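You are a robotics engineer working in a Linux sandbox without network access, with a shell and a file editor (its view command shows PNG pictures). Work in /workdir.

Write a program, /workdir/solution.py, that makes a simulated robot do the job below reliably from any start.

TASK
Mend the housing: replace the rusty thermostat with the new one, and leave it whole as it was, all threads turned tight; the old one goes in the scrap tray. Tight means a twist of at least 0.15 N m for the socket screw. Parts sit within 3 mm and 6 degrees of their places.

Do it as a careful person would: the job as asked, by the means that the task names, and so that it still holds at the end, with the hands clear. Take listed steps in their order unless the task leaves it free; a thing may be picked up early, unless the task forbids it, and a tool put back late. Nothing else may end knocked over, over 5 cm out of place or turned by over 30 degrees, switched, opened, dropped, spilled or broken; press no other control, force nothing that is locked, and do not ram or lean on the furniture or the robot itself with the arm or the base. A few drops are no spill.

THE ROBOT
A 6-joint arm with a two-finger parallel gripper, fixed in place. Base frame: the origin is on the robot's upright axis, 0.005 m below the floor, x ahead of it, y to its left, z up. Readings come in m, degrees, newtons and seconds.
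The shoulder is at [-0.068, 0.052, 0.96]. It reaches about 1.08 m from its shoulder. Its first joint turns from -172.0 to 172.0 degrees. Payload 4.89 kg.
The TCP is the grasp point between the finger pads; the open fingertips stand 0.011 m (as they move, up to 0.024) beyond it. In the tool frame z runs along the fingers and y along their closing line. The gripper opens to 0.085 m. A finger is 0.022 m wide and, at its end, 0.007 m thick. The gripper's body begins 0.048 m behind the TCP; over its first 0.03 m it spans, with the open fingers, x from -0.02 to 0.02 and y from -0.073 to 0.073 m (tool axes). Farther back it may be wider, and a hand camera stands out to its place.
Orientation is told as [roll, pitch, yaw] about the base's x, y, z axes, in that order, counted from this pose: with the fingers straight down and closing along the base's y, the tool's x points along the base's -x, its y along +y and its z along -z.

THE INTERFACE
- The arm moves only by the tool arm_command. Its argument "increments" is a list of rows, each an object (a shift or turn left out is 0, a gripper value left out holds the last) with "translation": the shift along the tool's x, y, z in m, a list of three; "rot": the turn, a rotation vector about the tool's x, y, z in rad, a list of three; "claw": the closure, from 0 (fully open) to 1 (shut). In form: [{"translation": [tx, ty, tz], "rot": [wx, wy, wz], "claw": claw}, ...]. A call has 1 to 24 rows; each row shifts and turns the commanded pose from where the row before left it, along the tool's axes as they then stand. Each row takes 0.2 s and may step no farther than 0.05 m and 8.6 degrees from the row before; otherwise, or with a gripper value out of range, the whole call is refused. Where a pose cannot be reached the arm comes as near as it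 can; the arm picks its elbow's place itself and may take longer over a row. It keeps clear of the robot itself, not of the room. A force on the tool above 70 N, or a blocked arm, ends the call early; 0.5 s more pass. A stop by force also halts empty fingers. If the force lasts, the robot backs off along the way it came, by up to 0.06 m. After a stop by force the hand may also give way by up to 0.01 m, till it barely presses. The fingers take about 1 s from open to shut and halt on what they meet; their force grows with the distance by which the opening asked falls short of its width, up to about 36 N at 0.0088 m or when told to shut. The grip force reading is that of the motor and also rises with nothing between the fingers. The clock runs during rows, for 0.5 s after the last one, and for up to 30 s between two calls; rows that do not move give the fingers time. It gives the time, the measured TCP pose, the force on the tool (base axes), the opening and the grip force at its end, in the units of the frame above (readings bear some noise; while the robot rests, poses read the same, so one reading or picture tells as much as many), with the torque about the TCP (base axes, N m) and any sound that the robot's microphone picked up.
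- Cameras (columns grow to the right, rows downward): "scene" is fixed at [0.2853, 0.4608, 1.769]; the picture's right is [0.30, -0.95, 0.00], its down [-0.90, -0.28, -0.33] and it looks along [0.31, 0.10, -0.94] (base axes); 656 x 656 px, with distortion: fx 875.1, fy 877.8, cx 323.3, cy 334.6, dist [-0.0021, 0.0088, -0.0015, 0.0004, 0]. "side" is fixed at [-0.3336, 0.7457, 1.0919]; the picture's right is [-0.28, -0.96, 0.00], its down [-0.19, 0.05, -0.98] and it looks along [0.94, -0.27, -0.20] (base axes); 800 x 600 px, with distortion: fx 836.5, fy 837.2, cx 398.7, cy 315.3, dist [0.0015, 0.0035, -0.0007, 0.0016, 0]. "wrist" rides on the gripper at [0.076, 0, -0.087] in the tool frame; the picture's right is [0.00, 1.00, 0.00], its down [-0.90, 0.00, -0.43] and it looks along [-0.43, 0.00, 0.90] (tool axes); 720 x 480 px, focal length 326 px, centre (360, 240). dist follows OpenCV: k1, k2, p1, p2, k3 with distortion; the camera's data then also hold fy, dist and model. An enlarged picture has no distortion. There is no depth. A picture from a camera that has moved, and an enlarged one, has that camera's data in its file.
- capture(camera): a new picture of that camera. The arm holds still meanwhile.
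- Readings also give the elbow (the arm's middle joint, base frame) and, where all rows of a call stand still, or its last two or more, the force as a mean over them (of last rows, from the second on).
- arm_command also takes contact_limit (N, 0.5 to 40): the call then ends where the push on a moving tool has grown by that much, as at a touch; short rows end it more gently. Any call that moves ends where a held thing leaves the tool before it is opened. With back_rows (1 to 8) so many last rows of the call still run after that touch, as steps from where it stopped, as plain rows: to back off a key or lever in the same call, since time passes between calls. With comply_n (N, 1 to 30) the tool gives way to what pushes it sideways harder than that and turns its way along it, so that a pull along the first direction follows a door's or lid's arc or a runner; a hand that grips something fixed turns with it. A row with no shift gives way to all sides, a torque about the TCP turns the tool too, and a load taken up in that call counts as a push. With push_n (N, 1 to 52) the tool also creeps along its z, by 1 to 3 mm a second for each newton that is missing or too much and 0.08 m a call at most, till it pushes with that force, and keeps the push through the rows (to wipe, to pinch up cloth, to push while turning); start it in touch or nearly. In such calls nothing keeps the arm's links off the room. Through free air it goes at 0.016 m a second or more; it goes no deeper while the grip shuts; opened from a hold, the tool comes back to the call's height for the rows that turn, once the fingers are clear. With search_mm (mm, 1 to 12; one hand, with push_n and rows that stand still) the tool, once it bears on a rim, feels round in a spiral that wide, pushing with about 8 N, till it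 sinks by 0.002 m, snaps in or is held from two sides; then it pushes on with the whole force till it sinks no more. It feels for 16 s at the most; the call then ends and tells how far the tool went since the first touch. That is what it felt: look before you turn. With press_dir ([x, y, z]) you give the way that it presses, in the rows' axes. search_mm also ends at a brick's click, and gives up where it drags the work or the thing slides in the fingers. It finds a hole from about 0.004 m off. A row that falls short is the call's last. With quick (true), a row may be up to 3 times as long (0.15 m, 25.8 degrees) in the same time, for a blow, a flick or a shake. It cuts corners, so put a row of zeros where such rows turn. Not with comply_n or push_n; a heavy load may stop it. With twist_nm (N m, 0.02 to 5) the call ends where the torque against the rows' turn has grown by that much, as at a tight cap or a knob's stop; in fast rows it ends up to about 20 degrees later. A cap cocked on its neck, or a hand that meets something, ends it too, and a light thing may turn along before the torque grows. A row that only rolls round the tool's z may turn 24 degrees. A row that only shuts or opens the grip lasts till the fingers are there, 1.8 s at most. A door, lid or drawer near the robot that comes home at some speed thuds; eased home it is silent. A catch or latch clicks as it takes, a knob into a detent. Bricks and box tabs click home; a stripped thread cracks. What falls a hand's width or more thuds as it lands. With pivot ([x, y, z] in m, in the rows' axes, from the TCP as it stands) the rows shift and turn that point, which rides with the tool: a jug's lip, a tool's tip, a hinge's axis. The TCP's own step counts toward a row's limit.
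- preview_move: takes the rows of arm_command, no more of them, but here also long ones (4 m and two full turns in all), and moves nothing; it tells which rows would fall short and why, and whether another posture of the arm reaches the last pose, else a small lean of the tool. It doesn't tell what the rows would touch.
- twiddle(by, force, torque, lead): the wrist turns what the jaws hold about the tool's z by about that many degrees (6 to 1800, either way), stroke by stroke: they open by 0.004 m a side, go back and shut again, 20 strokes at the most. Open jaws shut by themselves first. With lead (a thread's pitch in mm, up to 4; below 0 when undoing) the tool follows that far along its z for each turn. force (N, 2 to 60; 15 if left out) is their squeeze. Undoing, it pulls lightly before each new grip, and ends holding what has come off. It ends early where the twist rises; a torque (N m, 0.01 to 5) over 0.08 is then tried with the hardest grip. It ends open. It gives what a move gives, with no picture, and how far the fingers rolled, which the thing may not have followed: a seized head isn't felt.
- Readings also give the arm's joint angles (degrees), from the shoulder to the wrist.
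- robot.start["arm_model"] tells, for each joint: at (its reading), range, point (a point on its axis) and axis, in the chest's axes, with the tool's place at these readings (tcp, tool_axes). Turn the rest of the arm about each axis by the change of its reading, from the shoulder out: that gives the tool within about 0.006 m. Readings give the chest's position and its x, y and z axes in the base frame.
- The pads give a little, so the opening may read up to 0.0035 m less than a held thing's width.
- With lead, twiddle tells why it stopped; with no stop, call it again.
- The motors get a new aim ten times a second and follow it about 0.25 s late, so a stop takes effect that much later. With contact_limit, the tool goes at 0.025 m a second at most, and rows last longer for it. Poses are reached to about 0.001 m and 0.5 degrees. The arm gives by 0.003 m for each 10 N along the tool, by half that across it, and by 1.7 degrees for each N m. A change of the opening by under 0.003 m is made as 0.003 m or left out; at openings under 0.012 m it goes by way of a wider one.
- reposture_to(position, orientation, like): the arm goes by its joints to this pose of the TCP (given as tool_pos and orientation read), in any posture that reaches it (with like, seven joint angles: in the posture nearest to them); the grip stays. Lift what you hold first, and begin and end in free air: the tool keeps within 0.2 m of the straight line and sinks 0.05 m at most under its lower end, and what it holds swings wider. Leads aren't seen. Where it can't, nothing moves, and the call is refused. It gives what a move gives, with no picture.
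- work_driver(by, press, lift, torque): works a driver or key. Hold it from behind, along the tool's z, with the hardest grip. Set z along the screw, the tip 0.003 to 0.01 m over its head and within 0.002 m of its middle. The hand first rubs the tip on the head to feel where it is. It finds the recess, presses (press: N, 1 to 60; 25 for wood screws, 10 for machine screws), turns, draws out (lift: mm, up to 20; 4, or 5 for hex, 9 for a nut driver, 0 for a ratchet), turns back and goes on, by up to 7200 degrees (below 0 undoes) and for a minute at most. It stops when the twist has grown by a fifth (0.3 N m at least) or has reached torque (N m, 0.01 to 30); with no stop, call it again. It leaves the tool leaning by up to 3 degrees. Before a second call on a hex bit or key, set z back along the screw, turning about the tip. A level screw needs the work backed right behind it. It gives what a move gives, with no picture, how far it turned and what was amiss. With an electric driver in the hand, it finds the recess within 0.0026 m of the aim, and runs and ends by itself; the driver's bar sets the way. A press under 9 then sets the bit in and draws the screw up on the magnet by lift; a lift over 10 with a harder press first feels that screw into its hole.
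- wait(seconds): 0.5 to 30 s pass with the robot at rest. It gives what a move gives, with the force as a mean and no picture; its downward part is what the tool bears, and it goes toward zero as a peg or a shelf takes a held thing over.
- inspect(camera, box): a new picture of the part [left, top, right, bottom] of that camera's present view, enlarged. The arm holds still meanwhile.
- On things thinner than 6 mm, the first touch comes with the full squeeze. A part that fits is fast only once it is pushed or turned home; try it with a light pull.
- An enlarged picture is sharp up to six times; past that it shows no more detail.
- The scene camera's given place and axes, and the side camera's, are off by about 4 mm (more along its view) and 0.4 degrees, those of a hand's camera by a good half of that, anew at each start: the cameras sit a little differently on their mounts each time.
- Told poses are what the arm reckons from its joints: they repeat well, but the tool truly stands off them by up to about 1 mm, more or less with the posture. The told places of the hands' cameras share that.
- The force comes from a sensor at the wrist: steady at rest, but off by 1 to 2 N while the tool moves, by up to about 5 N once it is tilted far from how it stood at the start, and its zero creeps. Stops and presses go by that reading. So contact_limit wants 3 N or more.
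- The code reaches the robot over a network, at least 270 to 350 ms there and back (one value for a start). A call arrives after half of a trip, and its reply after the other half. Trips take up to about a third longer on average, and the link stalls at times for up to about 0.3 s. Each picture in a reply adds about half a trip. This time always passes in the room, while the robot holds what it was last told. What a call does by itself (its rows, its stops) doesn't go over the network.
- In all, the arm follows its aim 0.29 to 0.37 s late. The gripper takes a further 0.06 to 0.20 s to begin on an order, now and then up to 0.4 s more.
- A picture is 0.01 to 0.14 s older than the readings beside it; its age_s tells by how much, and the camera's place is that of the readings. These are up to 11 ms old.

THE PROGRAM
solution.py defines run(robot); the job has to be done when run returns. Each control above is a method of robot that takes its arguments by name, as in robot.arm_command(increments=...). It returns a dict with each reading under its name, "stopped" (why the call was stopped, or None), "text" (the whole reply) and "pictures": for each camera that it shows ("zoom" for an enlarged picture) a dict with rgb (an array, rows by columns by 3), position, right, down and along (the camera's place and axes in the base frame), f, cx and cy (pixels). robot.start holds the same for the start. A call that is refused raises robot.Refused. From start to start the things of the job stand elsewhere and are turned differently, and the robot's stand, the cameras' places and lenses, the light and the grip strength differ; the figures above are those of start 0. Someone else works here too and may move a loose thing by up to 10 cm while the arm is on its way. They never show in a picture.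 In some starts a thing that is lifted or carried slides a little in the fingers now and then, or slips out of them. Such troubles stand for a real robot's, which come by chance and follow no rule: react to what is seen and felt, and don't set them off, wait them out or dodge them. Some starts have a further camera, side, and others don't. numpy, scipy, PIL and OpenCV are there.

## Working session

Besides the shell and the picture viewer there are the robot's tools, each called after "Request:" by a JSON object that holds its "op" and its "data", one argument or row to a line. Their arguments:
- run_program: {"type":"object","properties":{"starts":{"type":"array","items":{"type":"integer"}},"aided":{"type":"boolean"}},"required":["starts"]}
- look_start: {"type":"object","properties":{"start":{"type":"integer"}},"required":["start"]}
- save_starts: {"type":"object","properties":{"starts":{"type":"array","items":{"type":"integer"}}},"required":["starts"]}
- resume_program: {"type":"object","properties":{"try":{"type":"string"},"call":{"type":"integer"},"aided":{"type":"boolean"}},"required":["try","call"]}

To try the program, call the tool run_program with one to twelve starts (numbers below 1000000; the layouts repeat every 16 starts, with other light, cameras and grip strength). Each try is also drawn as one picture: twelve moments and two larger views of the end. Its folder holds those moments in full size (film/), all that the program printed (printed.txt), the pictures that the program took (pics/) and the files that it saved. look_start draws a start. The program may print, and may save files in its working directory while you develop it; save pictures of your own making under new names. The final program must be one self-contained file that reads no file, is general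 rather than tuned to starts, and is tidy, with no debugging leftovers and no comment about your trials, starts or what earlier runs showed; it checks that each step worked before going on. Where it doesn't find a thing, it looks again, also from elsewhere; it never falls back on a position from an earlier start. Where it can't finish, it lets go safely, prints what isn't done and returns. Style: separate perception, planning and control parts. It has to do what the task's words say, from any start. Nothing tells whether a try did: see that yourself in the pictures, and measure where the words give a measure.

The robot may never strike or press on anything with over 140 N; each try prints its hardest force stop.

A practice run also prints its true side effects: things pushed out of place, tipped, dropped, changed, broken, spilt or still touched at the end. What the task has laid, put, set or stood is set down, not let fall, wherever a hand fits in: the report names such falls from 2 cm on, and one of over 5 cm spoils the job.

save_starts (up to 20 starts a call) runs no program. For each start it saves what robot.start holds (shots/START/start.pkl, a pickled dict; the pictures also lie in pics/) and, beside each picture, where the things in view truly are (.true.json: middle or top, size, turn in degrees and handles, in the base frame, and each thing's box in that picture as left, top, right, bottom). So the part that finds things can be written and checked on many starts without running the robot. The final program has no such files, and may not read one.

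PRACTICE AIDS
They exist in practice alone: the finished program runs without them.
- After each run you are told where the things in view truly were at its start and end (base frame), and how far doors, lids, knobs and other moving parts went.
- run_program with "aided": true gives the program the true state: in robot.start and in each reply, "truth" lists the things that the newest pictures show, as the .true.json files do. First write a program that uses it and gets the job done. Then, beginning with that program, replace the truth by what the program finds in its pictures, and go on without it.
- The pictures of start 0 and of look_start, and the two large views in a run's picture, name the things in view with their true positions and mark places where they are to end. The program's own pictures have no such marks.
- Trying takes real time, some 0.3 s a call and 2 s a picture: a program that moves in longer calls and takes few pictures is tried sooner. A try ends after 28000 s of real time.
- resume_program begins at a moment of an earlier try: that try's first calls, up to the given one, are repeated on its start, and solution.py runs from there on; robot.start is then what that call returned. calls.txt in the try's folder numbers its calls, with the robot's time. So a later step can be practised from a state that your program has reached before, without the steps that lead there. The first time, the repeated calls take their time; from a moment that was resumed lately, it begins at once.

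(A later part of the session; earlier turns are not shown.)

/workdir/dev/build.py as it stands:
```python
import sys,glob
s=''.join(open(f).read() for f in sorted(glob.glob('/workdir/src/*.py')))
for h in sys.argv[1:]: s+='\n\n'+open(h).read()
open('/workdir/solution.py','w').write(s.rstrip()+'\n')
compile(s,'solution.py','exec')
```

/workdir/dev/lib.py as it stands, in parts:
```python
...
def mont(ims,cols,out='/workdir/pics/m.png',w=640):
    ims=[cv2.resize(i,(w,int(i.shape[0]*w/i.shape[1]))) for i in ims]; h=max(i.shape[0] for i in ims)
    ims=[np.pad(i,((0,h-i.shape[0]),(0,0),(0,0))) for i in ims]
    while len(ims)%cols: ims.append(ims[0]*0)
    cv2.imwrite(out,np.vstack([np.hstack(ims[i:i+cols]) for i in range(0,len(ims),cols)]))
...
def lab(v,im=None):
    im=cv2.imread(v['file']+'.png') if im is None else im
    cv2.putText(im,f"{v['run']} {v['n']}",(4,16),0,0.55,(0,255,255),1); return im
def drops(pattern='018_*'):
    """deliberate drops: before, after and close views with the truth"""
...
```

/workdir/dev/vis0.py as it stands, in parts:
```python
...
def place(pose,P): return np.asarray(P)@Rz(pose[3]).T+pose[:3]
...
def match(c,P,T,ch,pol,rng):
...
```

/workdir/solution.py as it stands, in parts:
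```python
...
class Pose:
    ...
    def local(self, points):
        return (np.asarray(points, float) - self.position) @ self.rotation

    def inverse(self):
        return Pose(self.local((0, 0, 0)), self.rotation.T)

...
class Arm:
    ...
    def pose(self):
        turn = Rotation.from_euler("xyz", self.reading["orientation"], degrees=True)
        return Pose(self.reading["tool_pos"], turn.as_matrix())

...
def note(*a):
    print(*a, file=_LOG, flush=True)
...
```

```bash
cd /workdir && cat src/40_job.py; cat dev/hook.py dev/lib.py dev/xp.py
```

```text
# ======================================================================================
# The job
# ======================================================================================

class Job:
    def __init__(self, robot):
        self.arm = Arm(robot)
        self.housing = None
        self.places = {}
        self.carried = None
        self.held = None

    def at(self, x, y, z, yaw=0.0):
        """An upright pose, given in the housing frame."""
        return self.housing @ Pose.upright((x, y, z), yaw)

    def height(self, pose):
        return pose.position[2] - self.housing.position[2]

    def raised(self, pose, height):
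        return pose.shifted((height - self.height(pose)) * UP)

    def cross(self, goal, opening=None):
        """Rise clear of everything on the bench and go over a pose of the hand."""
        arm = self.arm
        height = max(TRAVEL_HEIGHT, CARRY_HEIGHT + self.carried.grip.position[2] if self.carried else 0)
        if self.height(arm.aim) < height - 0.003:
            arm.move(self.raised(arm.aim, height), stride=0.02)
        goal = self.raised(goal, max(height, self.height(goal)))
        arm.move(*(detours(self.housing, arm.aim, goal) if self.carried else ()), goal, opening=opening)

    def travel(self, goal, opening=None):
        self.cross(goal, opening)
        if self.height(self.arm.aim) > self.height(goal) + 0.001:
            self.arm.move(goal, stride=0.02)

    def look_at(self, part, pose, margin=0.008):
        eye = pose.local((self.arm.pose @ self.arm.mount).position)
        points = pose(points_of(part.edges(eye)))
        return self.arm.look(np.concatenate([points + margin * way for way in (*np.eye(3), *-np.eye(3))]))

    # ---- finding things ----

    def first_views(self):
        """Pictures of the room, from where the arm stands and then from over the bench."""
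        arm = self.arm
        view = arm.look_from_above()
        yield view
        x, y, z = view.on_level(view.centre, arm.pose.position[2] + 0.06)
        for turn in (0, 25, -25, 50, -50):
            arm.move(Pose.upright(z * UP, np.degrees(np.arctan2(y, x)) + turn) @ Pose((0.6, 0, 0)))
            yield arm.look()
            yield arm.look_from_above()

    def bench_views(self):
        """Pictures of the bench from the hand camera, each from another place."""
        for x, y, z in ((0, -0.08, 0.26), (0.16, -0.13, 0.23), (-0.16, -0.13, 0.23), (0.12, 0.02, 0.2), (-0.2, 0.02, 0.2)):
            try:
                self.cross(self.at(x, y, z, 90), None if self.carried else FULL_OPENING)
            except OutOfReach:
                pass
            yield self.arm.look()

    def seek(self, name, find, views=None):
        for view in views or self.bench_views():
            pose = find(view)
            if pose is not None:
                return pose
        raise Trouble(f"the {name} was not found")

    def survey(self):
        """Find the housing's frame: roughly, then from close by on several sides, and its height by touch."""
        arm = self.arm
        self.housing = self.seek("housing", find_housing, self.first_views())
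        self.housing = self.seek("housing", find_housing)
        sightings = []
        for place, edges in (((-0.03, 0, 0.175, 180), HOUSING_EDGES), ((0, 0, 0.18, 90), HOUSING_EDGES),
                             ((0.16, 0.015, 0.175, 90), STAND_EDGES), ((0.03, 0, 0.175, 0), HOUSING_EDGES)):
            arm.move(self.at(*place))
            sightings.append((arm.look(self.housing(points_of(edges))), edges))
        fit, arm.mount_error = calibrate(sightings, self.housing)
        self.housing = fit.pose
        if fit.support < 0.6:
            raise Trouble("the housing was not made out")
        fit, arm.mount_error = calibrate(sightings, self.housing.shifted(self.screw_lift(-1) * UP), level_known=True)
        self.housing = fit.pose
        self.places = {KEY.name: self.at(*KEY_SLEEVE, STAND_TOP), OUTLET.name: self.at(0, 0, OUTLET_SEAT),
                       OLD.name: self.at(0, 0, THERMOSTAT_SEAT)}

    def seek_tray(self):
        return self.seek("tray", lambda view: find_tray(view, self.housing.position[2]))

    def find_standing(self, part, view, frame, half):
        if part is OUTLET:
            return find_outlet(view, frame, half)
        if part in (OLD, NEW):
            return find_thermostat(view, frame, half, rusty=part is OLD)
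        return None

    def locate(self, part):
        """Search the bench for a part, and look at it from close by."""
        def find(view):
            rough = self.find_standing(part, view, self.housing, (0.45, 0.3))
            if rough is None:
                return None
            rough = self.raised(Pose(rough.position, self.housing.rotation), 0)
            self.cross(rough @ Pose.upright((0, 0.03, 0), 90))
            view = self.arm.look(rough(points_of(rectangle(0.03 * UP, (part.radius + 0.02,) * 2, "light", 0))))
            return self.find_standing(part, view, rough, (0.06, 0.06))

        place = self.raised(self.seek(part.name, find), 0)
        return facing(place, self.housing.yaw + 90 - part.grip.yaw)

    def seen_at(self, part, place):
        """Where the hand camera shows a part that should be at a place, or None if it is not there."""
        fit = check_place(self.look_at(part, place), part.edges, place)
        off = place.inverse() @ fit.pose
        note("SEEN", part.name, off.position * 1000, round(off.yaw, 1), round(fit.support, 2))
        return fit.pose if fit.support > 0.4 else None

    # ---- taking and putting ----

    def take(self, part):
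        """Grip a part, wherever it has got to."""
        arm = self.arm
        sink = part.height - part.grip.position[2] + FINGERTIP + 0.007
        place = self.places.get(part.name)
        for _ in range(5):
            place = place or self.locate(part)
            loose = self.height(place) < 0.001
            self.travel(place.shifted(sink * UP) @ part.grip, part.opening)
            seen = self.seen_at(part, place)
            if loose and (seen is None or np.linalg.norm(place.local(seen.position)[:2]) > 0.002):
                place = seen and self.raised(seen, 0)
                continue
            if not arm.feel(-sink * UP, stride=0.002):
                arm.set_fingers(0)
                if arm.holds(part):
                    self.places[part.name] = place
                    self.carried, self.held = part, part.grip.inverse()
                    return
                arm.set_fingers(part.opening)
            place = seen and self.raised(seen, self.height(place))
        raise Trouble(f"the {part.name} could not be gripped")

    def lift(self, depth):
        """Draw the held part out of its seat."""
        goal = self.height(self.arm.aim) + depth
        for _ in range(3):
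            if not self.arm.feel((goal - self.height(self.arm.aim)) * UP, limit=10, stride=0.003):
                return
        raise Trouble(f"the {self.carried.name} is stuck")

    def check_grip(self):
        """See how the held part sits in the fingers; tells whether it has slid."""
        part, before = self.carried, self.held
        if not self.arm.holds(part):
            raise Dropped(f"the {part.name} is no longer held as it was")
        fit = fit_held(self.look_at(part, self.arm.pose @ before, 0.012), part.edges, before)
        note("HELD", part.name, (part.grip @ fit.pose).position * 1000, (part.grip @ fit.pose).turn, round(fit.support, 2))
        if fit.support > 0.4:
            self.held = fit.pose
        change = before.inverse() @ self.held
        return np.linalg.norm(change.position) > 0.0008 or change.tilt > 1.5

    def hand_for(self, place):
        """The pose of the hand that brings the held part to a place.  A screw is left leaning."""
        hand = place @ self.held.inverse()
        if self.carried in SCREWS.values():
            hand = place.shifted(place.position - place(self.held.position))
        return hand

    def hover(self, place):
        """Bring the held part to a place in free air."""
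        self.cross(self.hand_for(place))
        self.check_grip()
        for _ in range(3):
            self.arm.move(self.hand_for(place), stride=0.015)
            if not self.check_grip():
                break

    def lower(self, place, snug):
        """Let the held part down by feel; tells whether it came to rest at the height of the place."""
        arm = self.arm

        def left():
            return self.height(arm.pose @ self.held) - self.height(place)

        touched = left() > 0.011 and arm.feel((0.009 - left()) * UP, stride=0.0015)
        lean = (arm.pose @ self.held).rotation[:, 2] * (1, 1, 0)
        if self.carried in SCREWS.values() and left() < 0.011 and np.linalg.norm(lean) > 0.05:
            arm.feel(-0.022 * lean - 0.002 * UP, limit=15, stride=0.0005)
            touched = False
        touched = touched or arm.feel(-(left() + 0.007) * UP)
        note("LOWER", self.carried.name, touched, round(left() * 1000, 1))
        if snug and touched and left() > 0.0015:
            arm.ease_in()
            note("EASED", round(left() * 1000, 1))
        return touched and left() < 0.0025

    def release(self, place):
        self.arm.set_fingers(self.carried.opening)
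        self.places[self.carried.name] = place
        self.carried = None

    def put(self, place, depth, snug=True):
        """Set the held part down in a seat that is so deep."""
        for x, y in ((0, 0), (0, 0), (1, 0), (-1, 0), (0, 1), (0, -1)):
            self.hover(place @ Pose((0.0012 * x, 0.0012 * y, depth + 0.007)))
            if self.lower(place, snug):
                return self.release(place)
            self.lift(0.006)
        raise Trouble(f"the {self.carried.name} did not go down to its place")

    def sits(self, part, place):
        """Look whether a part that has just been put down is true in its seat."""
        self.arm.move(self.arm.aim.shifted(0.04 * UP), stride=0.015)
        self.arm.move(place.shifted(0.05 * UP) @ part.grip, opening=FULL_OPENING, stride=0.002)
        seen = self.seen_at(part, place)
        self.places[part.name] = seen and self.raised(seen, self.height(place))
        return (seen is not None and np.linalg.norm(place.local(seen.position)[:2]) < 0.002
                and np.radians(abs(wrapped(seen.yaw - place.yaw))) * part.radius < 0.0016)

    def persist(self, step, failure):
        """Repeat a step till it tells that it has worked; a part that falls is sought anew."""
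        for _ in range(4):
            try:
                if step():
                    return
            except Dropped:
                note("DROPPED")
                if self.carried:
                    self.release(None)
        raise Trouble(failure)

    # ---- the key ----

    def turn_key(self):
        """Swing the key's handle round in its sleeve, away from the holes that take the screws."""
        place = self.at(*KEY_SLEEVE, STAND_TOP, 90)
        self.take(KEY)
        self.arm.move(place @ KEY.grip)
        self.release(place)
        return True

    def return_key(self, yaw=0.0):
        if not self.carried:
            self.take(KEY)
        self.put(self.at(*KEY_SLEEVE, STAND_TOP, yaw), SLEEVE_TOP - STAND_TOP)
        return True

    def key_over(self, side, lift):
        """Hold the key over a screw; where it has slid askew in the fingers, grip it anew in its sleeve."""
        for last in (False, False, True):
            if not self.carried:
                self.take(KEY)
                self.lift(SLEEVE_TOP - STAND_TOP)
            self.hover(self.at(side * SCREW_SPACING, 0, SCREW_SEAT + SCREW_LENGTH + lift + 0.005, 90))
            if last or (self.held.tilt < 3 and abs(self.held.position[0]) < 0.006):
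                return
            self.return_key(90)

    def tighten(self, side):
        """Draw a screw up with the key, and prove the twist with the key still in the socket."""
        arm = self.arm
        self.key_over(side, 0)
        arm.drive(by=360, press=10, lift=5, torque=0.5)
        key = arm.pose @ self.held
        seated = abs(self.height(key) - (SCREW_SEAT + SCREW_LENGTH - SOCKET_DEPTH)) < 0.002
        tight = seated and arm.wring(self.at(side * SCREW_SPACING, 0, 0), -30, 0.22)
        note("TIGHT", side, round(self.height(key) * 1000, 1), tight, arm.twist)
        if tight:
            arm.follow([Step(arm.aim @ Pose.upright((0, 0, 0), 4))])
        self.lift(0.01)
        return tight

    def crack(self, side):
        """Start a screw that is too tight for the fingers."""
        self.key_over(side, 0)
        self.arm.drive(by=-90, press=10, lift=5, torque=2)
        self.lift(0.01)
        return self.return_key(90)

    # ---- the screws ----

    def screw_place(self, side, lift=0.0):
        return self.at(side * SCREW_SPACING, 0, SCREW_SEAT + lift, 90 + 90 * side)

    def screw_lift(self, side):
        """Feel with the shut fingers how far a screw stands above its seat."""
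        arm = self.arm
        touch = self.screw_place(side).shifted((SCREW_LENGTH + FINGERTIP) * UP)
        above = touch.shifted(0.014 * UP)
        if np.linalg.norm(touch.local(arm.aim.position)[:2]) < 0.005:
            arm.move(above, stride=0.01)
        else:
            self.travel(above, 0)
        arm.set_fingers(0)
        if not arm.feel(-0.024 * UP):
            raise Trouble("no screw was felt where there should be one")
        lift = self.height(arm.pose) - self.height(touch)
        arm.move(arm.aim.shifted(0.007 * UP))
        note("LIFT", side, round(lift * 1000, 2))
        return lift

    def straddle(self, middle, way):
        """Bring the open fingers down beside a screw head from just above it, ready for a stroke."""
        arm = self.arm
        arm.move(self.raised(middle @ Pose.upright((0, 0, 0), -way * SWING), self.height(arm.aim)), opening=SCREW.opening)
        if arm.feel((self.height(middle) - self.height(arm.aim)) * UP, stride=0.002):
            raise Trouble("the fingers met something at a screw")

    def strokes(self, middle, way, count, **options):
        turn, back = stroke_steps(middle, way, **options)
        if self.arm.follow(count * (turn + back)):
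            raise Trouble("the hand was stopped while turning a screw")

    def unscrew(self, side):
        """Turn a screw out with the fingers; tells whether it has come free and is held."""
        arm = self.arm
        lift = self.screw_lift(side)
        middle = self.screw_place(side) @ SCREW.grip
        self.straddle(middle, 1)
        self.strokes(middle, 1, 2, squeeze=SCREW.width)
        self.strokes(middle, 1, int((THREAD_LENGTH - lift) / STROKE_LEAD) - 1)
        middle = middle.shifted(0.006 * UP)
        turn, back = stroke_steps(middle, 1, 0.0013)
        arm.move(turn[0].pose)
        for _ in range(14):
            arm.follow(turn)
            if not arm.feel(0.004 * UP) and arm.holds(SCREW):
                arm.set_fingers(0)
                self.carried, self.held = SCREWS[side], SCREW.grip.inverse()
                return True
            arm.follow(turn[-1:] + back)
        return False

    def remove_screw(self, side):
        screw = SCREWS[side]
        if screw.name in self.places:
            self.take(screw)
        elif not self.unscrew(side):
            if self.screw_lift(side) < THREAD_PITCH:
                self.persist(lambda: self.crack(side), "a screw could not be loosened")
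            return False
        self.lift(0.014)
        self.put(self.at(*STAND_HOLES[side]), STAND_TOP - STAND_HOLES[side][2])
        return True

    def insert_screw(self, side):
        self.take(SCREWS[side])
        self.lift(0.018)
        self.put(self.screw_place(side, THREAD_LENGTH), OUTLET_FLANGE)
        return True

    def run_down(self, side):
        """Turn a screw in with the fingers till its head is down."""
        middle, lift = self.screw_place(side) @ SCREW.grip, THREAD_LENGTH
        for _ in range(4):
            self.straddle(middle.shifted(0.001 * UP), -1)
            self.strokes(middle.shifted(0.001 * UP), -1, 4, pull=-0.001)
            self.strokes(middle, -1, int(lift / STROKE_LEAD))
            lift = self.screw_lift(side)
            if lift < 0.0008:
                return
        raise Trouble("a screw did not run down its thread")

    # ---- the outlet and the thermostats ----

    def remove_outlet(self):
        new = self.seek(NEW.name, lambda view: self.find_standing(NEW, view, self.housing, (0.45, 0.3)))
        place = resting_place(self.housing, self.seek_tray(), new)
        self.take(OUTLET)
        self.lift(0.024)
        self.put(place, 0.03, snug=False)
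        return True

    def scrap_old(self):
        tray = self.seek_tray()
        self.take(OLD)
        self.lift(0.039)
        place = Pose.upright(tray((0, 0, TRAY_FLOOR)), self.housing.yaw + 60)
        self.put(place, TRAY_RIM, snug=False)
        return gap_to_box(place.position, self.seek_tray(), (0.03, 0.02)) == 0

    def seat(self, part, height, depth):
        self.take(part)
        self.lift(0.01)
        place = facing(self.at(0, 0, height), self.places[part.name].yaw)
        self.put(place, depth)
        return self.sits(part, place)

    def withdraw(self):
        self.cross(self.at(0, -0.1, 0.26, 90), FULL_OPENING)

    def plan(self):
        def again(step, *details):
            return lambda: self.persist(lambda: step(*details), "it failed again and again")

        return [
            ("find the housing", self.survey),
            ("turn the key aside", again(self.turn_key)),
            ("take the right screw out", again(self.remove_screw, 1)),
            ("take the left screw out", again(self.remove_screw, -1)),
            ("lift the outlet off", again(self.remove_outlet)),
            ("scrap the rusty thermostat", again(self.scrap_old)),
            ("seat the new thermostat", again(self.seat, NEW, THERMOSTAT_SEAT, 0.039)),
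            ("put the outlet back", again(self.seat, OUTLET, OUTLET_SEAT, 0.024)),
            ("put the left screw in", again(self.insert_screw, -1)),
            ("run the left screw down", lambda: self.run_down(-1)),
            ("put the right screw in", again(self.insert_screw, 1)),
            ("run the right screw down", lambda: self.run_down(1)),
            ("tighten the left screw", again(self.tighten, -1)),
            ("tighten the right screw", again(self.tighten, 1)),
            ("put the key back", again(self.return_key)),
            ("take the hand away", self.withdraw),
        ]


def run(robot):
    job = Job(robot)
    for name, step in job.plan():
        try:
            step()
        except (Trouble, robot.Refused) as trouble:
            print(f"Not done: {name}: {trouble}")
            return
    print("Done.")
# ---------------- development hook ----------------
import pickle as _pk, traceback as _tb
np.set_printoptions(precision=2, suppress=True, linewidth=200)
_LOG = None
_JOB = [None]
def note(*a):
    print(*a, file=_LOG, flush=True)
class _Proxy:
    def __init__(s, r):
        s._r = r; s.start = r.start; s.Refused = r.Refused; s.n = 0; s.seen = {}
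    def __getattr__(s, name):
        def call(**kw):
            s.n += 1
            o = getattr(s._r, name)(**kw)
            H = _JOB[0].housing if _JOB[0] is not None and _JOB[0].housing is not None else Pose()
            k = {a: (len(b) if a == 'increments' else b) for a, b in kw.items()}
            if 'tool_pos' in o:
                p = H.inverse() @ Pose(o['tool_pos'], Rotation.from_euler('xyz', o['orientation'], degrees=True).as_matrix())
                extra = [f'{a}={o[a]}' for a in o if 'sound' in a or 'heard' in a]
                note(f"{s.n} t={o['time_s']} {name[:3]} {list(k.values())} p={p.position*1000} y={p.yaw:.1f} tl={p.tilt:.1f} F={np.array(o.get('mean force', o['force']))@H.rotation} T={np.array(o['ft_torque'])@H.rotation} w={o['gripper_width']*1000:.1f} g={o['gripper_force']}", (o['stopped'] or '')[:170], *extra)
                if name not in ('arm_command', 'wait') or 'short' in o['text']: note('   TEXT', o['text'].split('chest axes')[-1].split('\n', 1)[-1])
            else:
                note(s.n, name, k)
            if name in ('capture', 'inspect') and _JOB[0] is not None:
                a = _JOB[0].arm
                pic = list(o['pictures'].values())[0]
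                _pk.dump(dict(n=s.n, pos=np.array(pic['position']), f=pic['f'], cx=pic['cx'], age=pic.get('age_s'), H=(H.position, H.rotation), hand=(a.pose.position, a.pose.rotation), err=(a.mount_error.position, a.mount_error.rotation), w=a.opening, truth=o.get('truth'), stack=[f.name for f in _tb.extract_stack()[:-1]][-7:]), open('views.pkl', 'ab'))
            lines = []
            for t in o.get('truth') or []:
                if 'centre' in t: lines.append((t['name'], tuple(t['centre']), t.get('yaw'), t.get('tilt'), tuple(t.get('foot_top_z', ()))))
            for l in lines:
                if l not in s.seen.get(l[0], []):
                    note('      *', l[0], H.local(l[1]) * 1000, 'yaw', None if l[2] is None else round(wrapped(l[2] - H.yaw)), 'tilt', l[3], (np.array(l[4]) - H.position[2]) * 1000)
            for l in lines: s.seen[l[0]] = [m for m in lines if m[0] == l[0]]
            return o
        return call
_run = run
_plan = Job.plan
_init = Job.__init__
def _init2(self, robot):
    _init(self, robot); _JOB[0] = self
Job.__init__ = _init2
def _state(job):
    def enc(v):
        if isinstance(v, Part): return ('PART', v.name)
        if isinstance(v, Pose): return ('POSE', v.position.tolist(), v.rotation.tolist())
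        if isinstance(v, dict): return {k: enc(x) for k, x in v.items()}
        if isinstance(v, np.ndarray): return v.tolist()
        if isinstance(v, np.floating): return float(v)
        return v
    return dict(job={k: enc(v) for k, v in vars(job).items() if k not in ('arm', 'robot')}, arm={k: enc(v) for k, v in vars(job.arm).items() if k not in ('robot', 'reading', 'lens')})
RESUME = None
def _plan2(self):
    steps = _plan(self)
    if RESUME:
        def dec(v):
            if isinstance(v, tuple) and v and v[0] == 'POSE': return Pose(v[1], v[2])
            if isinstance(v, tuple) and v and v[0] == 'PART': return [p for p in (KEY, OUTLET, OLD, NEW, *SCREWS.values()) if p.name == v[1]][0]
            if isinstance(v, dict): return {k: dec(x) for k, x in v.items()}
            return v
        for k, v in RESUME['job'].items(): setattr(self, k, dec(v))
        for k, v in RESUME['arm'].items(): setattr(self.arm, k, dec(v))
        steps = steps[RESUME['index']:RESUME.get('stop')]
    def wrap(i, name, f):
        def g():
            note('=====', i, name)
            print(repr(dict(_state(self), index=i, name=name, call=self.arm.robot.n)), file=open('states.txt', 'a'))
            f()
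        return name, g
    return [wrap(i + (RESUME['index'] if RESUME else 0), *s) for i, s in enumerate(steps)]
Job.plan = _plan2
def run(robot):
    global _LOG
    _LOG = open('log.txt', 'w')
    _run(_Proxy(robot))
import glob,pickle,json,time,sys,os
exec(''.join(open(f).read() for f in sorted(glob.glob('/workdir/src/*.py'))))
np.set_printoptions(precision=2,suppress=True,linewidth=170)
def picf(f):
    f=f[:-4] if f.endswith('.png') else f
    p=json.load(open(f+'.json')); p['rgb']=cv2.imread(f+'.png')[...,::-1].copy(); return p
def pk(d,n): return pickle.load(open(f'{d}/{n}.pkl','rb'))
def draw(pic,view,pts,col=(0,255,0),im=None):
    im=pic['rgb'][...,::-1].copy() if im is None else im
    for p in view.project(pts):
        if abs(p).max()<5000: cv2.circle(im,tuple(np.round(p).astype(int)),1,col,-1)
    return im
def mont(ims,cols,out='/workdir/pics/m.png',w=640):
    ims=[cv2.resize(i,(w,int(i.shape[0]*w/i.shape[1]))) for i in ims]; h=max(i.shape[0] for i in ims)
    ims=[np.pad(i,((0,h-i.shape[0]),(0,0),(0,0))) for i in ims]
    while len(ims)%cols: ims.append(ims[0]*0)
    cv2.imwrite(out,np.vstack([np.hstack(ims[i:i+cols]) for i in range(0,len(ims),cols)]))
def views(run):
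    """the pictures of a run with the state at which they were taken"""
    d='/workdir/runs/'+run; out=[]
    js=[(f[:-5],json.load(open(f))) for f in sorted(glob.glob(d+'/pics/*.json')) if 'true' not in f]
    with open(d+'/views.pkl','rb') as f:
        while True:
            try: v=pickle.load(f)
            except EOFError: break
            m=[n for n,j in js if np.allclose(j['position'],v['pos'],atol=1e-6) and j['f']==v['f'] and j['cx']==v['cx'] and j.get('age_s')==v['age']]
            if not m: continue
            v['file']=m[-1]; v['run']=run
            for k in('H','hand','err'): v[k]=Pose(*v[k])
            out.append(v)
    return out
def vw(v):
    p=picf(v['file']); w=View(p) if v['file'].endswith(('scene','side')) else View(p,v['err'],v['hand'],v['w']); w.pic=p; return w
def lab(v,im=None):
    im=cv2.imread(v['file']+'.png') if im is None else im
    cv2.putText(im,f"{v['run']} {v['n']}",(4,16),0,0.55,(0,255,255),1); return im
def drops(pattern='018_*'):
    """deliberate drops: before, after and close views with the truth"""
    import re
    out=[]
    for d in sorted(glob.glob('/workdir/runs/'+pattern)):
        vs=views(os.path.basename(d)); n=0
        for l in open(d+'/log.txt'):
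            m=re.match(r'(\d+) ',l)
            if m: n=int(m.group(1))
            if l.startswith('FELL'):
                name=l[5:l.index('[')].strip(); x=[float(t) for t in re.findall(r'-?\d+\.?\d*(?:e[-+]\d+)?',l)]
                pre=[v for v in vs if v['n']<n]; close=[v for v in vs if n<v['n']<=n+12 and '_close' in v['stack']]
                out.append(dict(run=os.path.basename(d),name=name,at=np.array(x[:2])/1000,c=np.array(x[2:5])/1000,tilt=x[5],H=pre[-1]['H'],before=[v for v in pre if '_before' in v['stack']][-3:],after=[v for v in pre if '_after' in v['stack']][-3:],close=close))
    return [o for o in out if o['c'][2]>-0.1]
"""xp.py RUN INDEX [experiment.py] [stop]: build a solution that resumes with the state of a step"""
import sys,subprocess
run,idx=sys.argv[1],int(sys.argv[2])
st=[eval(l.replace('np.float64','float')) for l in open(f'/workdir/runs/{run}/states.txt')]
s=[x for x in st if x['index']==idx][-1]
if len(sys.argv)>4: s['stop']=int(sys.argv[4])
t=f'RESUME={s!r}\n'
if len(sys.argv)>3 and sys.argv[3]!='-':
    t+=open(sys.argv[3]).read()+'''
_plan3=Job.plan
def _plan4(self):
    _plan3(self); self.arm.forget_aim()
    return [('experiment',lambda: experiment(self))]
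Job.plan=_plan4
'''
open('/tmp/xp_hook.py','w').write(t)
subprocess.run(['python3','/workdir/dev/build.py','/workdir/dev/hook.py','/tmp/xp_hook.py'],check=True)
print(s['name'],'call',s['call'])
```

```bash
cd /workdir && cat > dev/build.py <<'EOF'
import glob,sys,re
src=''.join(open(f).read() for f in sorted(glob.glob('/workdir/src/*.py')))
if len(sys.argv)==1:
    src=''.join(l for l in src.splitlines(True) if not re.match(r'\s*note\(',l))
open('/workdir/solution.py','w').write(src+''.join(open(f).read() for f in sys.argv[1:]))
EOF
python3 - <<'EOF'
p='/workdir/src/40_job.py'
s=open(p).read()
s=s.replace("""        off = place.inverse() @ fit.pose
        note("SEEN", part.name, off.position * 1000, round(off.yaw, 1), round(fit.support, 2))""","""        note("SEEN", part.name, place.local(fit.pose.position) * 1000, round(fit.pose.yaw - place.yaw, 1), round(fit.support, 2))""")
open(p,'w').write(s)
EOF
python3 dev/build.py && grep -c note solution.py; python3 -c "import ast;ast.parse(open('solution.py').read())"; cat dev/x_drops.py; cat dev/sum.sh dev/sec.sh
python3 - <<'EOF'
exec(open('/workdir/dev/lib.py').read())
D=drops()
for i,d in enumerate(D): print(i,d['run'][4:],d['name'],d['c']*1000,d['tilt'],len(d['close']))
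EOF
```

```text
0
def _snap(job):
    for x, y, z in ((0.15, -0.04, 0.23), (-0.15, -0.04, 0.23), (0, -0.08, 0.26)):
        try: job.cross(job.at(x, y, z, 90), FULL_OPENING)
        except OutOfReach: pass
        job.arm.look()
def _before(job): _snap(job)
def _after(job): _snap(job)
def _close(job, part, c):
    for yaw in (20, 90, 160):
        try: job.cross(Pose.upright(c, job.housing.yaw + yaw) @ Pose((0.01, 0, 0)), FULL_OPENING)
        except OutOfReach: pass
        r = max(part.radius, part.height / 2) + 0.02
        job.arm.look(np.array([c + r * w for w in (*np.eye(3), *-np.eye(3))]))
def _drop(job, part, goal, rng):
    arm = job.arm
    h = max(TRAVEL_HEIGHT, CARRY_HEIGHT + part.grip.position[2])
    arm.move(job.raised(arm.aim, h), stride=0.02)
    goal = job.raised(goal @ part.grip, h)
    steps = arm.steps_through([*detours(job.housing, arm.aim, goal), goal], 0.012)
    k = rng.integers(0, len(steps))
    steps = (steps + steps[-1:] * 3)[:k + 3]
    steps[k] = Step(steps[k].pose, 0.07)
    try: arm.follow(steps)
    except Dropped: pass
    job.carried = None
    arm.set_fingers(FULL_OPENING)
    at = job.housing.local(steps[k].pose.position)
    _after(job)
    name = {'outlet': 'water outlet', 'left screw': 'socket screw', 'right screw': 'socket screw'}.get(part.name, part.name)
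    ts = [t for t in arm.robot.capture(camera='wrist')['truth'] if t['name'] == name and all(np.linalg.norm(np.subtract(t['centre'], u)) > 0.004 for u in job.known)]
    if not ts: print(part.name[:3], 'lost', end='; '); return
    t = ts[0]; job.known.append(t['centre'])
    note('FELL', part.name, at[:2] * 1000, job.housing.local(t['centre']) * 1000, t['tilt'])
    if job.housing.local(t['centre'])[1] < 0.09: _close(job, part, np.array(t['centre']))
def _exp(job):
    job.survey()
    rng = np.random.default_rng(int(abs(job.housing.position[0]) * 1e7))
    job.known = [job.at(-0.048, 0, 0.065).position.tolist()]
    job.turn_key()
    def guard(f):
        try: f()
        except Trouble as e:
            note('TROUBLE', e); job.carried = None; job.arm.set_fingers(0.05)
    def screw(side):
        _before(job); job.unscrew(side); job.lift(0.014); _drop(job, SCREWS[side], job.at(*STAND_HOLES[side]), rng)
    def other(part, goal):
        _before(job); job.take(part); job.lift(0.03); _drop(job, part, goal, rng)
    tray = job.seek_tray(); new = job.locate(NEW)
    r = job.arm.robot.preview_move(increments=[job.arm.row(job.arm.aim, Step(job.at(0, 0.3, 0.2, 90)))]); note('PREVIEW', {k: v for k, v in r.items() if k != 'truth'})
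    r = job.arm.robot.preview_move(increments=[job.arm.row(job.arm.aim, Step(job.at(0, -0.1, 0.1, 0) @ Pose.nudge(turn=(0, 55, 0))))]); note('PREVIEW', {k: v for k, v in r.items() if k != 'truth'})
    guard(lambda: screw(1)); guard(lambda: screw(-1))
    guard(lambda: other(OUTLET, resting_place(job.housing, tray, new)))
    guard(lambda: other(OLD, job.at(*job.housing.local(tray.position) * (0.7, 0, 0))))
    guard(lambda: other(NEW, job.at(0, 0, 0)))
    guard(lambda: other(KEY, job.at(-0.048, 0, 0, 90)))
Job.plan = lambda self: [('x', lambda: _exp(self))]
#!/bin/bash
for r in "$@"; do echo "--- $r"; grep -E "^(=====|[A-Z]{4,})" runs/$r/log.txt | grep -vE "${SKIP:-^HELD}" | sed -E 's/ +/ /g; s/^===== ([0-9]+).*/#\1/; s/ thermostat//; s/ screw//; s/hex //' | tr '\n' '|'; echo; done
#!/bin/bash
# sec.sh rundir from to : log between section indices, compact
awk -v a="$2" -v b="$3" '/^=====/{s=$2} (s>=a && s<=b)' runs/$1/log.txt | sed -E 's/([0-9]\.[0-9])[0-9]([] ].*F=)/\1\2/; s/ +/ /g; s/\[ /[/g; s/ \]/]/g; s/stopped in row ([0-9]+): the force on the tool changed.*/TOUCH\1/'
0 start18 right screw [159.53  13.3   32.  ] 0.0 3
1 start18 left screw [127.47  75.11   5.  ] 81.0 3
2 start18 outlet [ 0.01 -0.03 94.  ] 0.0 3
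3 start18 hex key [-194.97  128.99    9.  ] 90.0 0
4 start20 right screw [107.3   24.05   5.4 ] 81.0 3
5 start20 left screw [ 40.49 -28.26  22.4 ] 0.0 3
6 start20 rusty thermostat [-0.41 -0.12 52.4 ] 0.0 3
7 start20 hex key [  70.3 -101.2    9.4] 90.0 3
8 start21 right screw [107.91  20.53   4.29] 81.0 3
9 start21 left screw [88.43 -5.04  9.29] 56.0 3
10 start21 outlet [-0.26  0.55 93.29] 0.0 3
11 start21 new thermostat [ 83.56 -76.71  24.29] 71.0 3
12 start21 hex key [139.66 -29.13   9.29] 82.0 3
13 start22 right screw [48.31  0.82 72.8 ] 0.0 3
14 start22 left screw [-87.56   3.04  10.8 ] 56.0 3
15 start22 outlet [ -69.95 -108.48   36.8 ] 0.0 3
16 start22 rusty thermostat [-74.9 172.3  25.8] 71.0 0
17 start22 new thermostat [ 205.16 -188.9    25.8 ] 71.0 3
18 start22 hex key [146.44 141.74   9.8 ] 90.0 0
19 start23 right screw [78.43  4.08 22.2 ] 0.0 3
20 start23 left screw [-30.71 -16.36  85.2 ] 0.0 3
21 start23 outlet [  -4.9  -101.02   36.2 ] 0.0 3
22 start23 new thermostat [-171.18  -34.76   25.2 ] 71.0 3
23 start23 hex key [-226.22  -58.48   55.2 ] 180.0 3
24 start25 right screw [107.85   2.46   5.28] 81.0 3
25 start25 left screw [59.12  5.08 13.28] 81.0 3
26 start25 rusty thermostat [-133.08   30.3    28.28] 132.0 3
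27 start25 new thermostat [  36.42 -158.91   29.28] 0.0 3
28 start25 hex key [120.26 102.46  21.28] 85.0 0
29 start26 right screw [165.27  12.84  32.28] 0.0 3
30 start26 left screw [ 74.21 -22.67  13.28] 81.0 3
31 start26 new thermostat [ 22.48 -94.22  25.28] 71.0 3
32 start26 hex key [ 22.9  -36.84  67.28] 98.0 3
33 start29 right screw [96.45 -6.19  4.9 ] 81.0 3
34 start29 rusty thermostat [-339.63   67.27   23.9 ] 127.0 3
35 start29 new thermostat [-87.46 175.09  24.9 ] 124.0 0
36 start29 hex key [  13.36 -154.67    8.9 ] 90.0 3
37 start30 right screw [78.85  5.18 21.4 ] 0.0 3
38 start30 left screw [-140.11  -97.97    5.4 ] 81.0 3
39 start30 rusty thermostat [-210.94   53.32   28.4 ] 0.0 3
40 start30 hex key [-363.47   73.92    8.4 ] 90.0 3
41 start40 right screw [115.52   7.73   6.11] 81.0 3
42 start40 left screw [ 99.88 -24.07   6.11] 81.0 3
43 start40 outlet [ 111.94 -108.49   36.11] 0.0 3
44 start40 rusty thermostat [-206.69 -155.21   26.11] 71.0 3
45 start40 new thermostat [  65.87 -157.14   29.11] 0.0 3
```

Request:
{"op": "run_program", "data": {
  "starts": [17]
}}

```text
start 17: the program ran to its end; ended at 709 s after 239 calls; force stops 0; side effects: none; picture: runs/019_start17/film.png
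truly, at the start (base frame, m): new thermostat middle [0.528, 0.585, 0.765], turned 42.0 degrees; water outlet middle [0.669, 0.618, 0.83], turned -52.0 degrees; socket screw middle [0.639, 0.656, 0.801], turned -52.0 degrees; socket screw middle [0.698, 0.58, 0.801], turned -52.0 degrees; scrap top [0.479, 0.72, 0.74], turned -69.0 degrees
truly, at the end (base frame, m): new thermostat middle [0.669, 0.618, 0.789], turned 128.0 degrees; water outlet middle [0.669, 0.619, 0.83], turned -52.0 degrees; socket screw middle [0.639, 0.656, 0.801], turned -66.0 degrees; socket screw middle [0.752, 0.546, 0.741], turned 108.0 degrees; rusty thermostat middle [0.479, 0.722, 0.769], turned 8.0 degrees; scrap top [0.479, 0.72, 0.74], turned -69.0 degrees; scrap tray middle [0.479, 0.72, 0.754], turned -69.0 degrees; leaflet middle [0.813, 0.837, 0.869], turned -65.0 degrees; hex key middle [0.816, 0.457, 0.809], turned 38.0 degrees
Not done: put the right screw in: the right screw was not found
```

View /workdir/runs/019_start17/film.png

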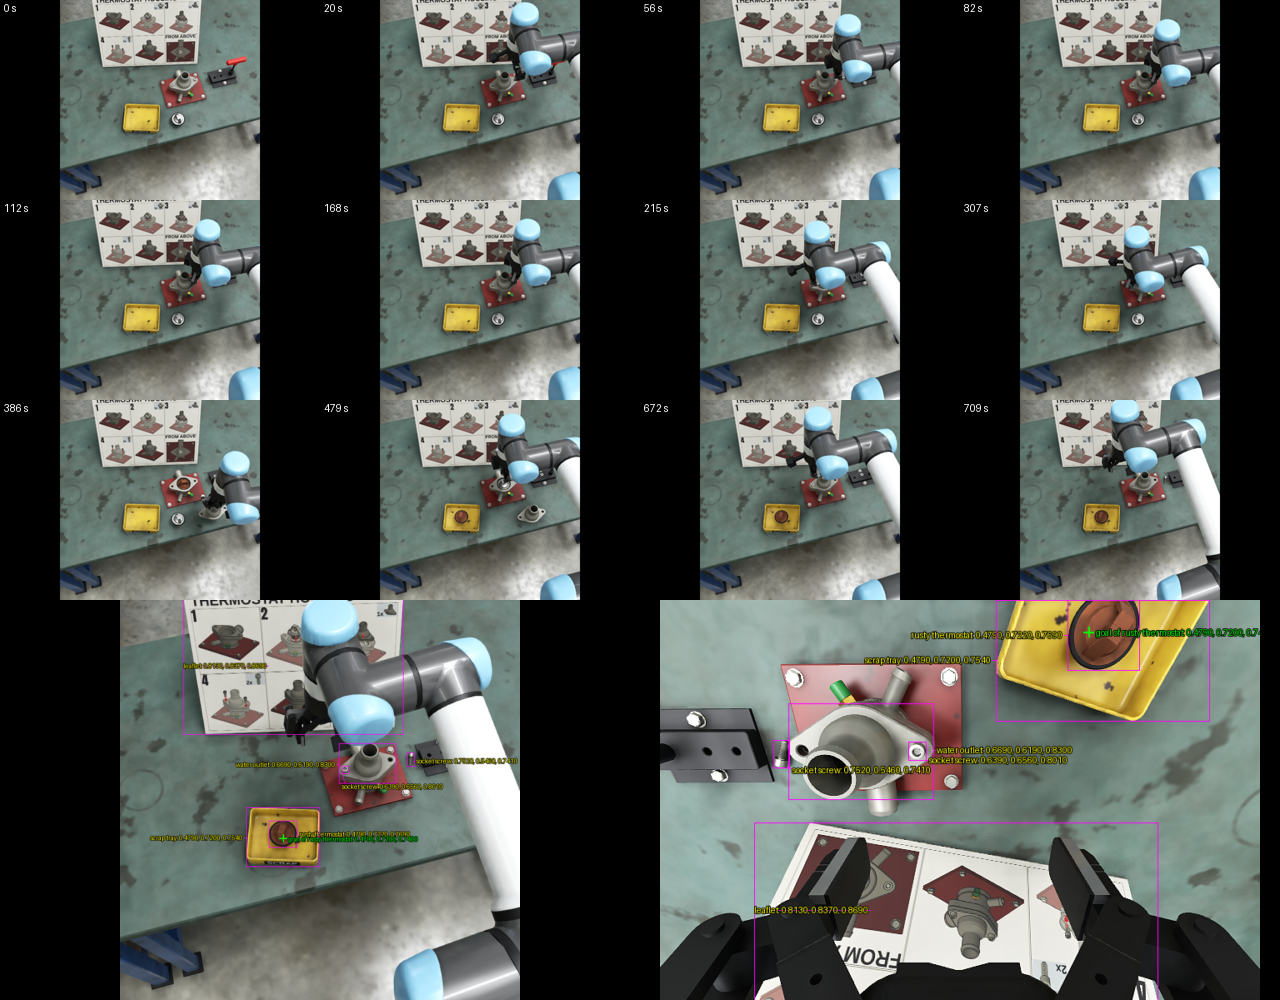

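```bash
cd /workdir && tail -n 22 runs/019_start17/calls.txt | cut -c1-220
```

```text
218 670.6 s arm_command
219 672.3 s arm_command
220 674.9 s arm_command
221 677.0 s arm_command
222 677.6 s inspect
223 680.1 s arm_command
224 682.1 s arm_command
225 684.3 s arm_command
226 686.4 s arm_command
227 690.2 s arm_command
228 692.1 s arm_command
229 694.2 s arm_command
230 694.6 s capture
231 696.8 s arm_command
232 697.2 s capture
233 700.5 s arm_command
234 700.9 s capture
235 704.3 s arm_command
236 704.7 s capture
237 707.2 s arm_command
238 708.4 s arm_command
239 708.7 s capture
```

```bash
cd /workdir && python3 - <<'EOF'
exec(open('/workdir/dev/lib.py').read())
D=drops()
ims=[]
for i in (1,4,9,14,19,25,30,38):
    for v in D[i]['close']: ims.append(lab(v))
print([i.shape for i in ims[:3]])
mont(ims,6,w=300)
ims=[]
for i in (11,22,26,34,44,7,12,36):
    for v in D[i]['close']: ims.append(lab(v))
mont(ims,6,out='/workdir/pics/m2.png',w=300)
EOF
```

```text
[(480, 720, 3), (480, 720, 3), (480, 720, 3)]
```

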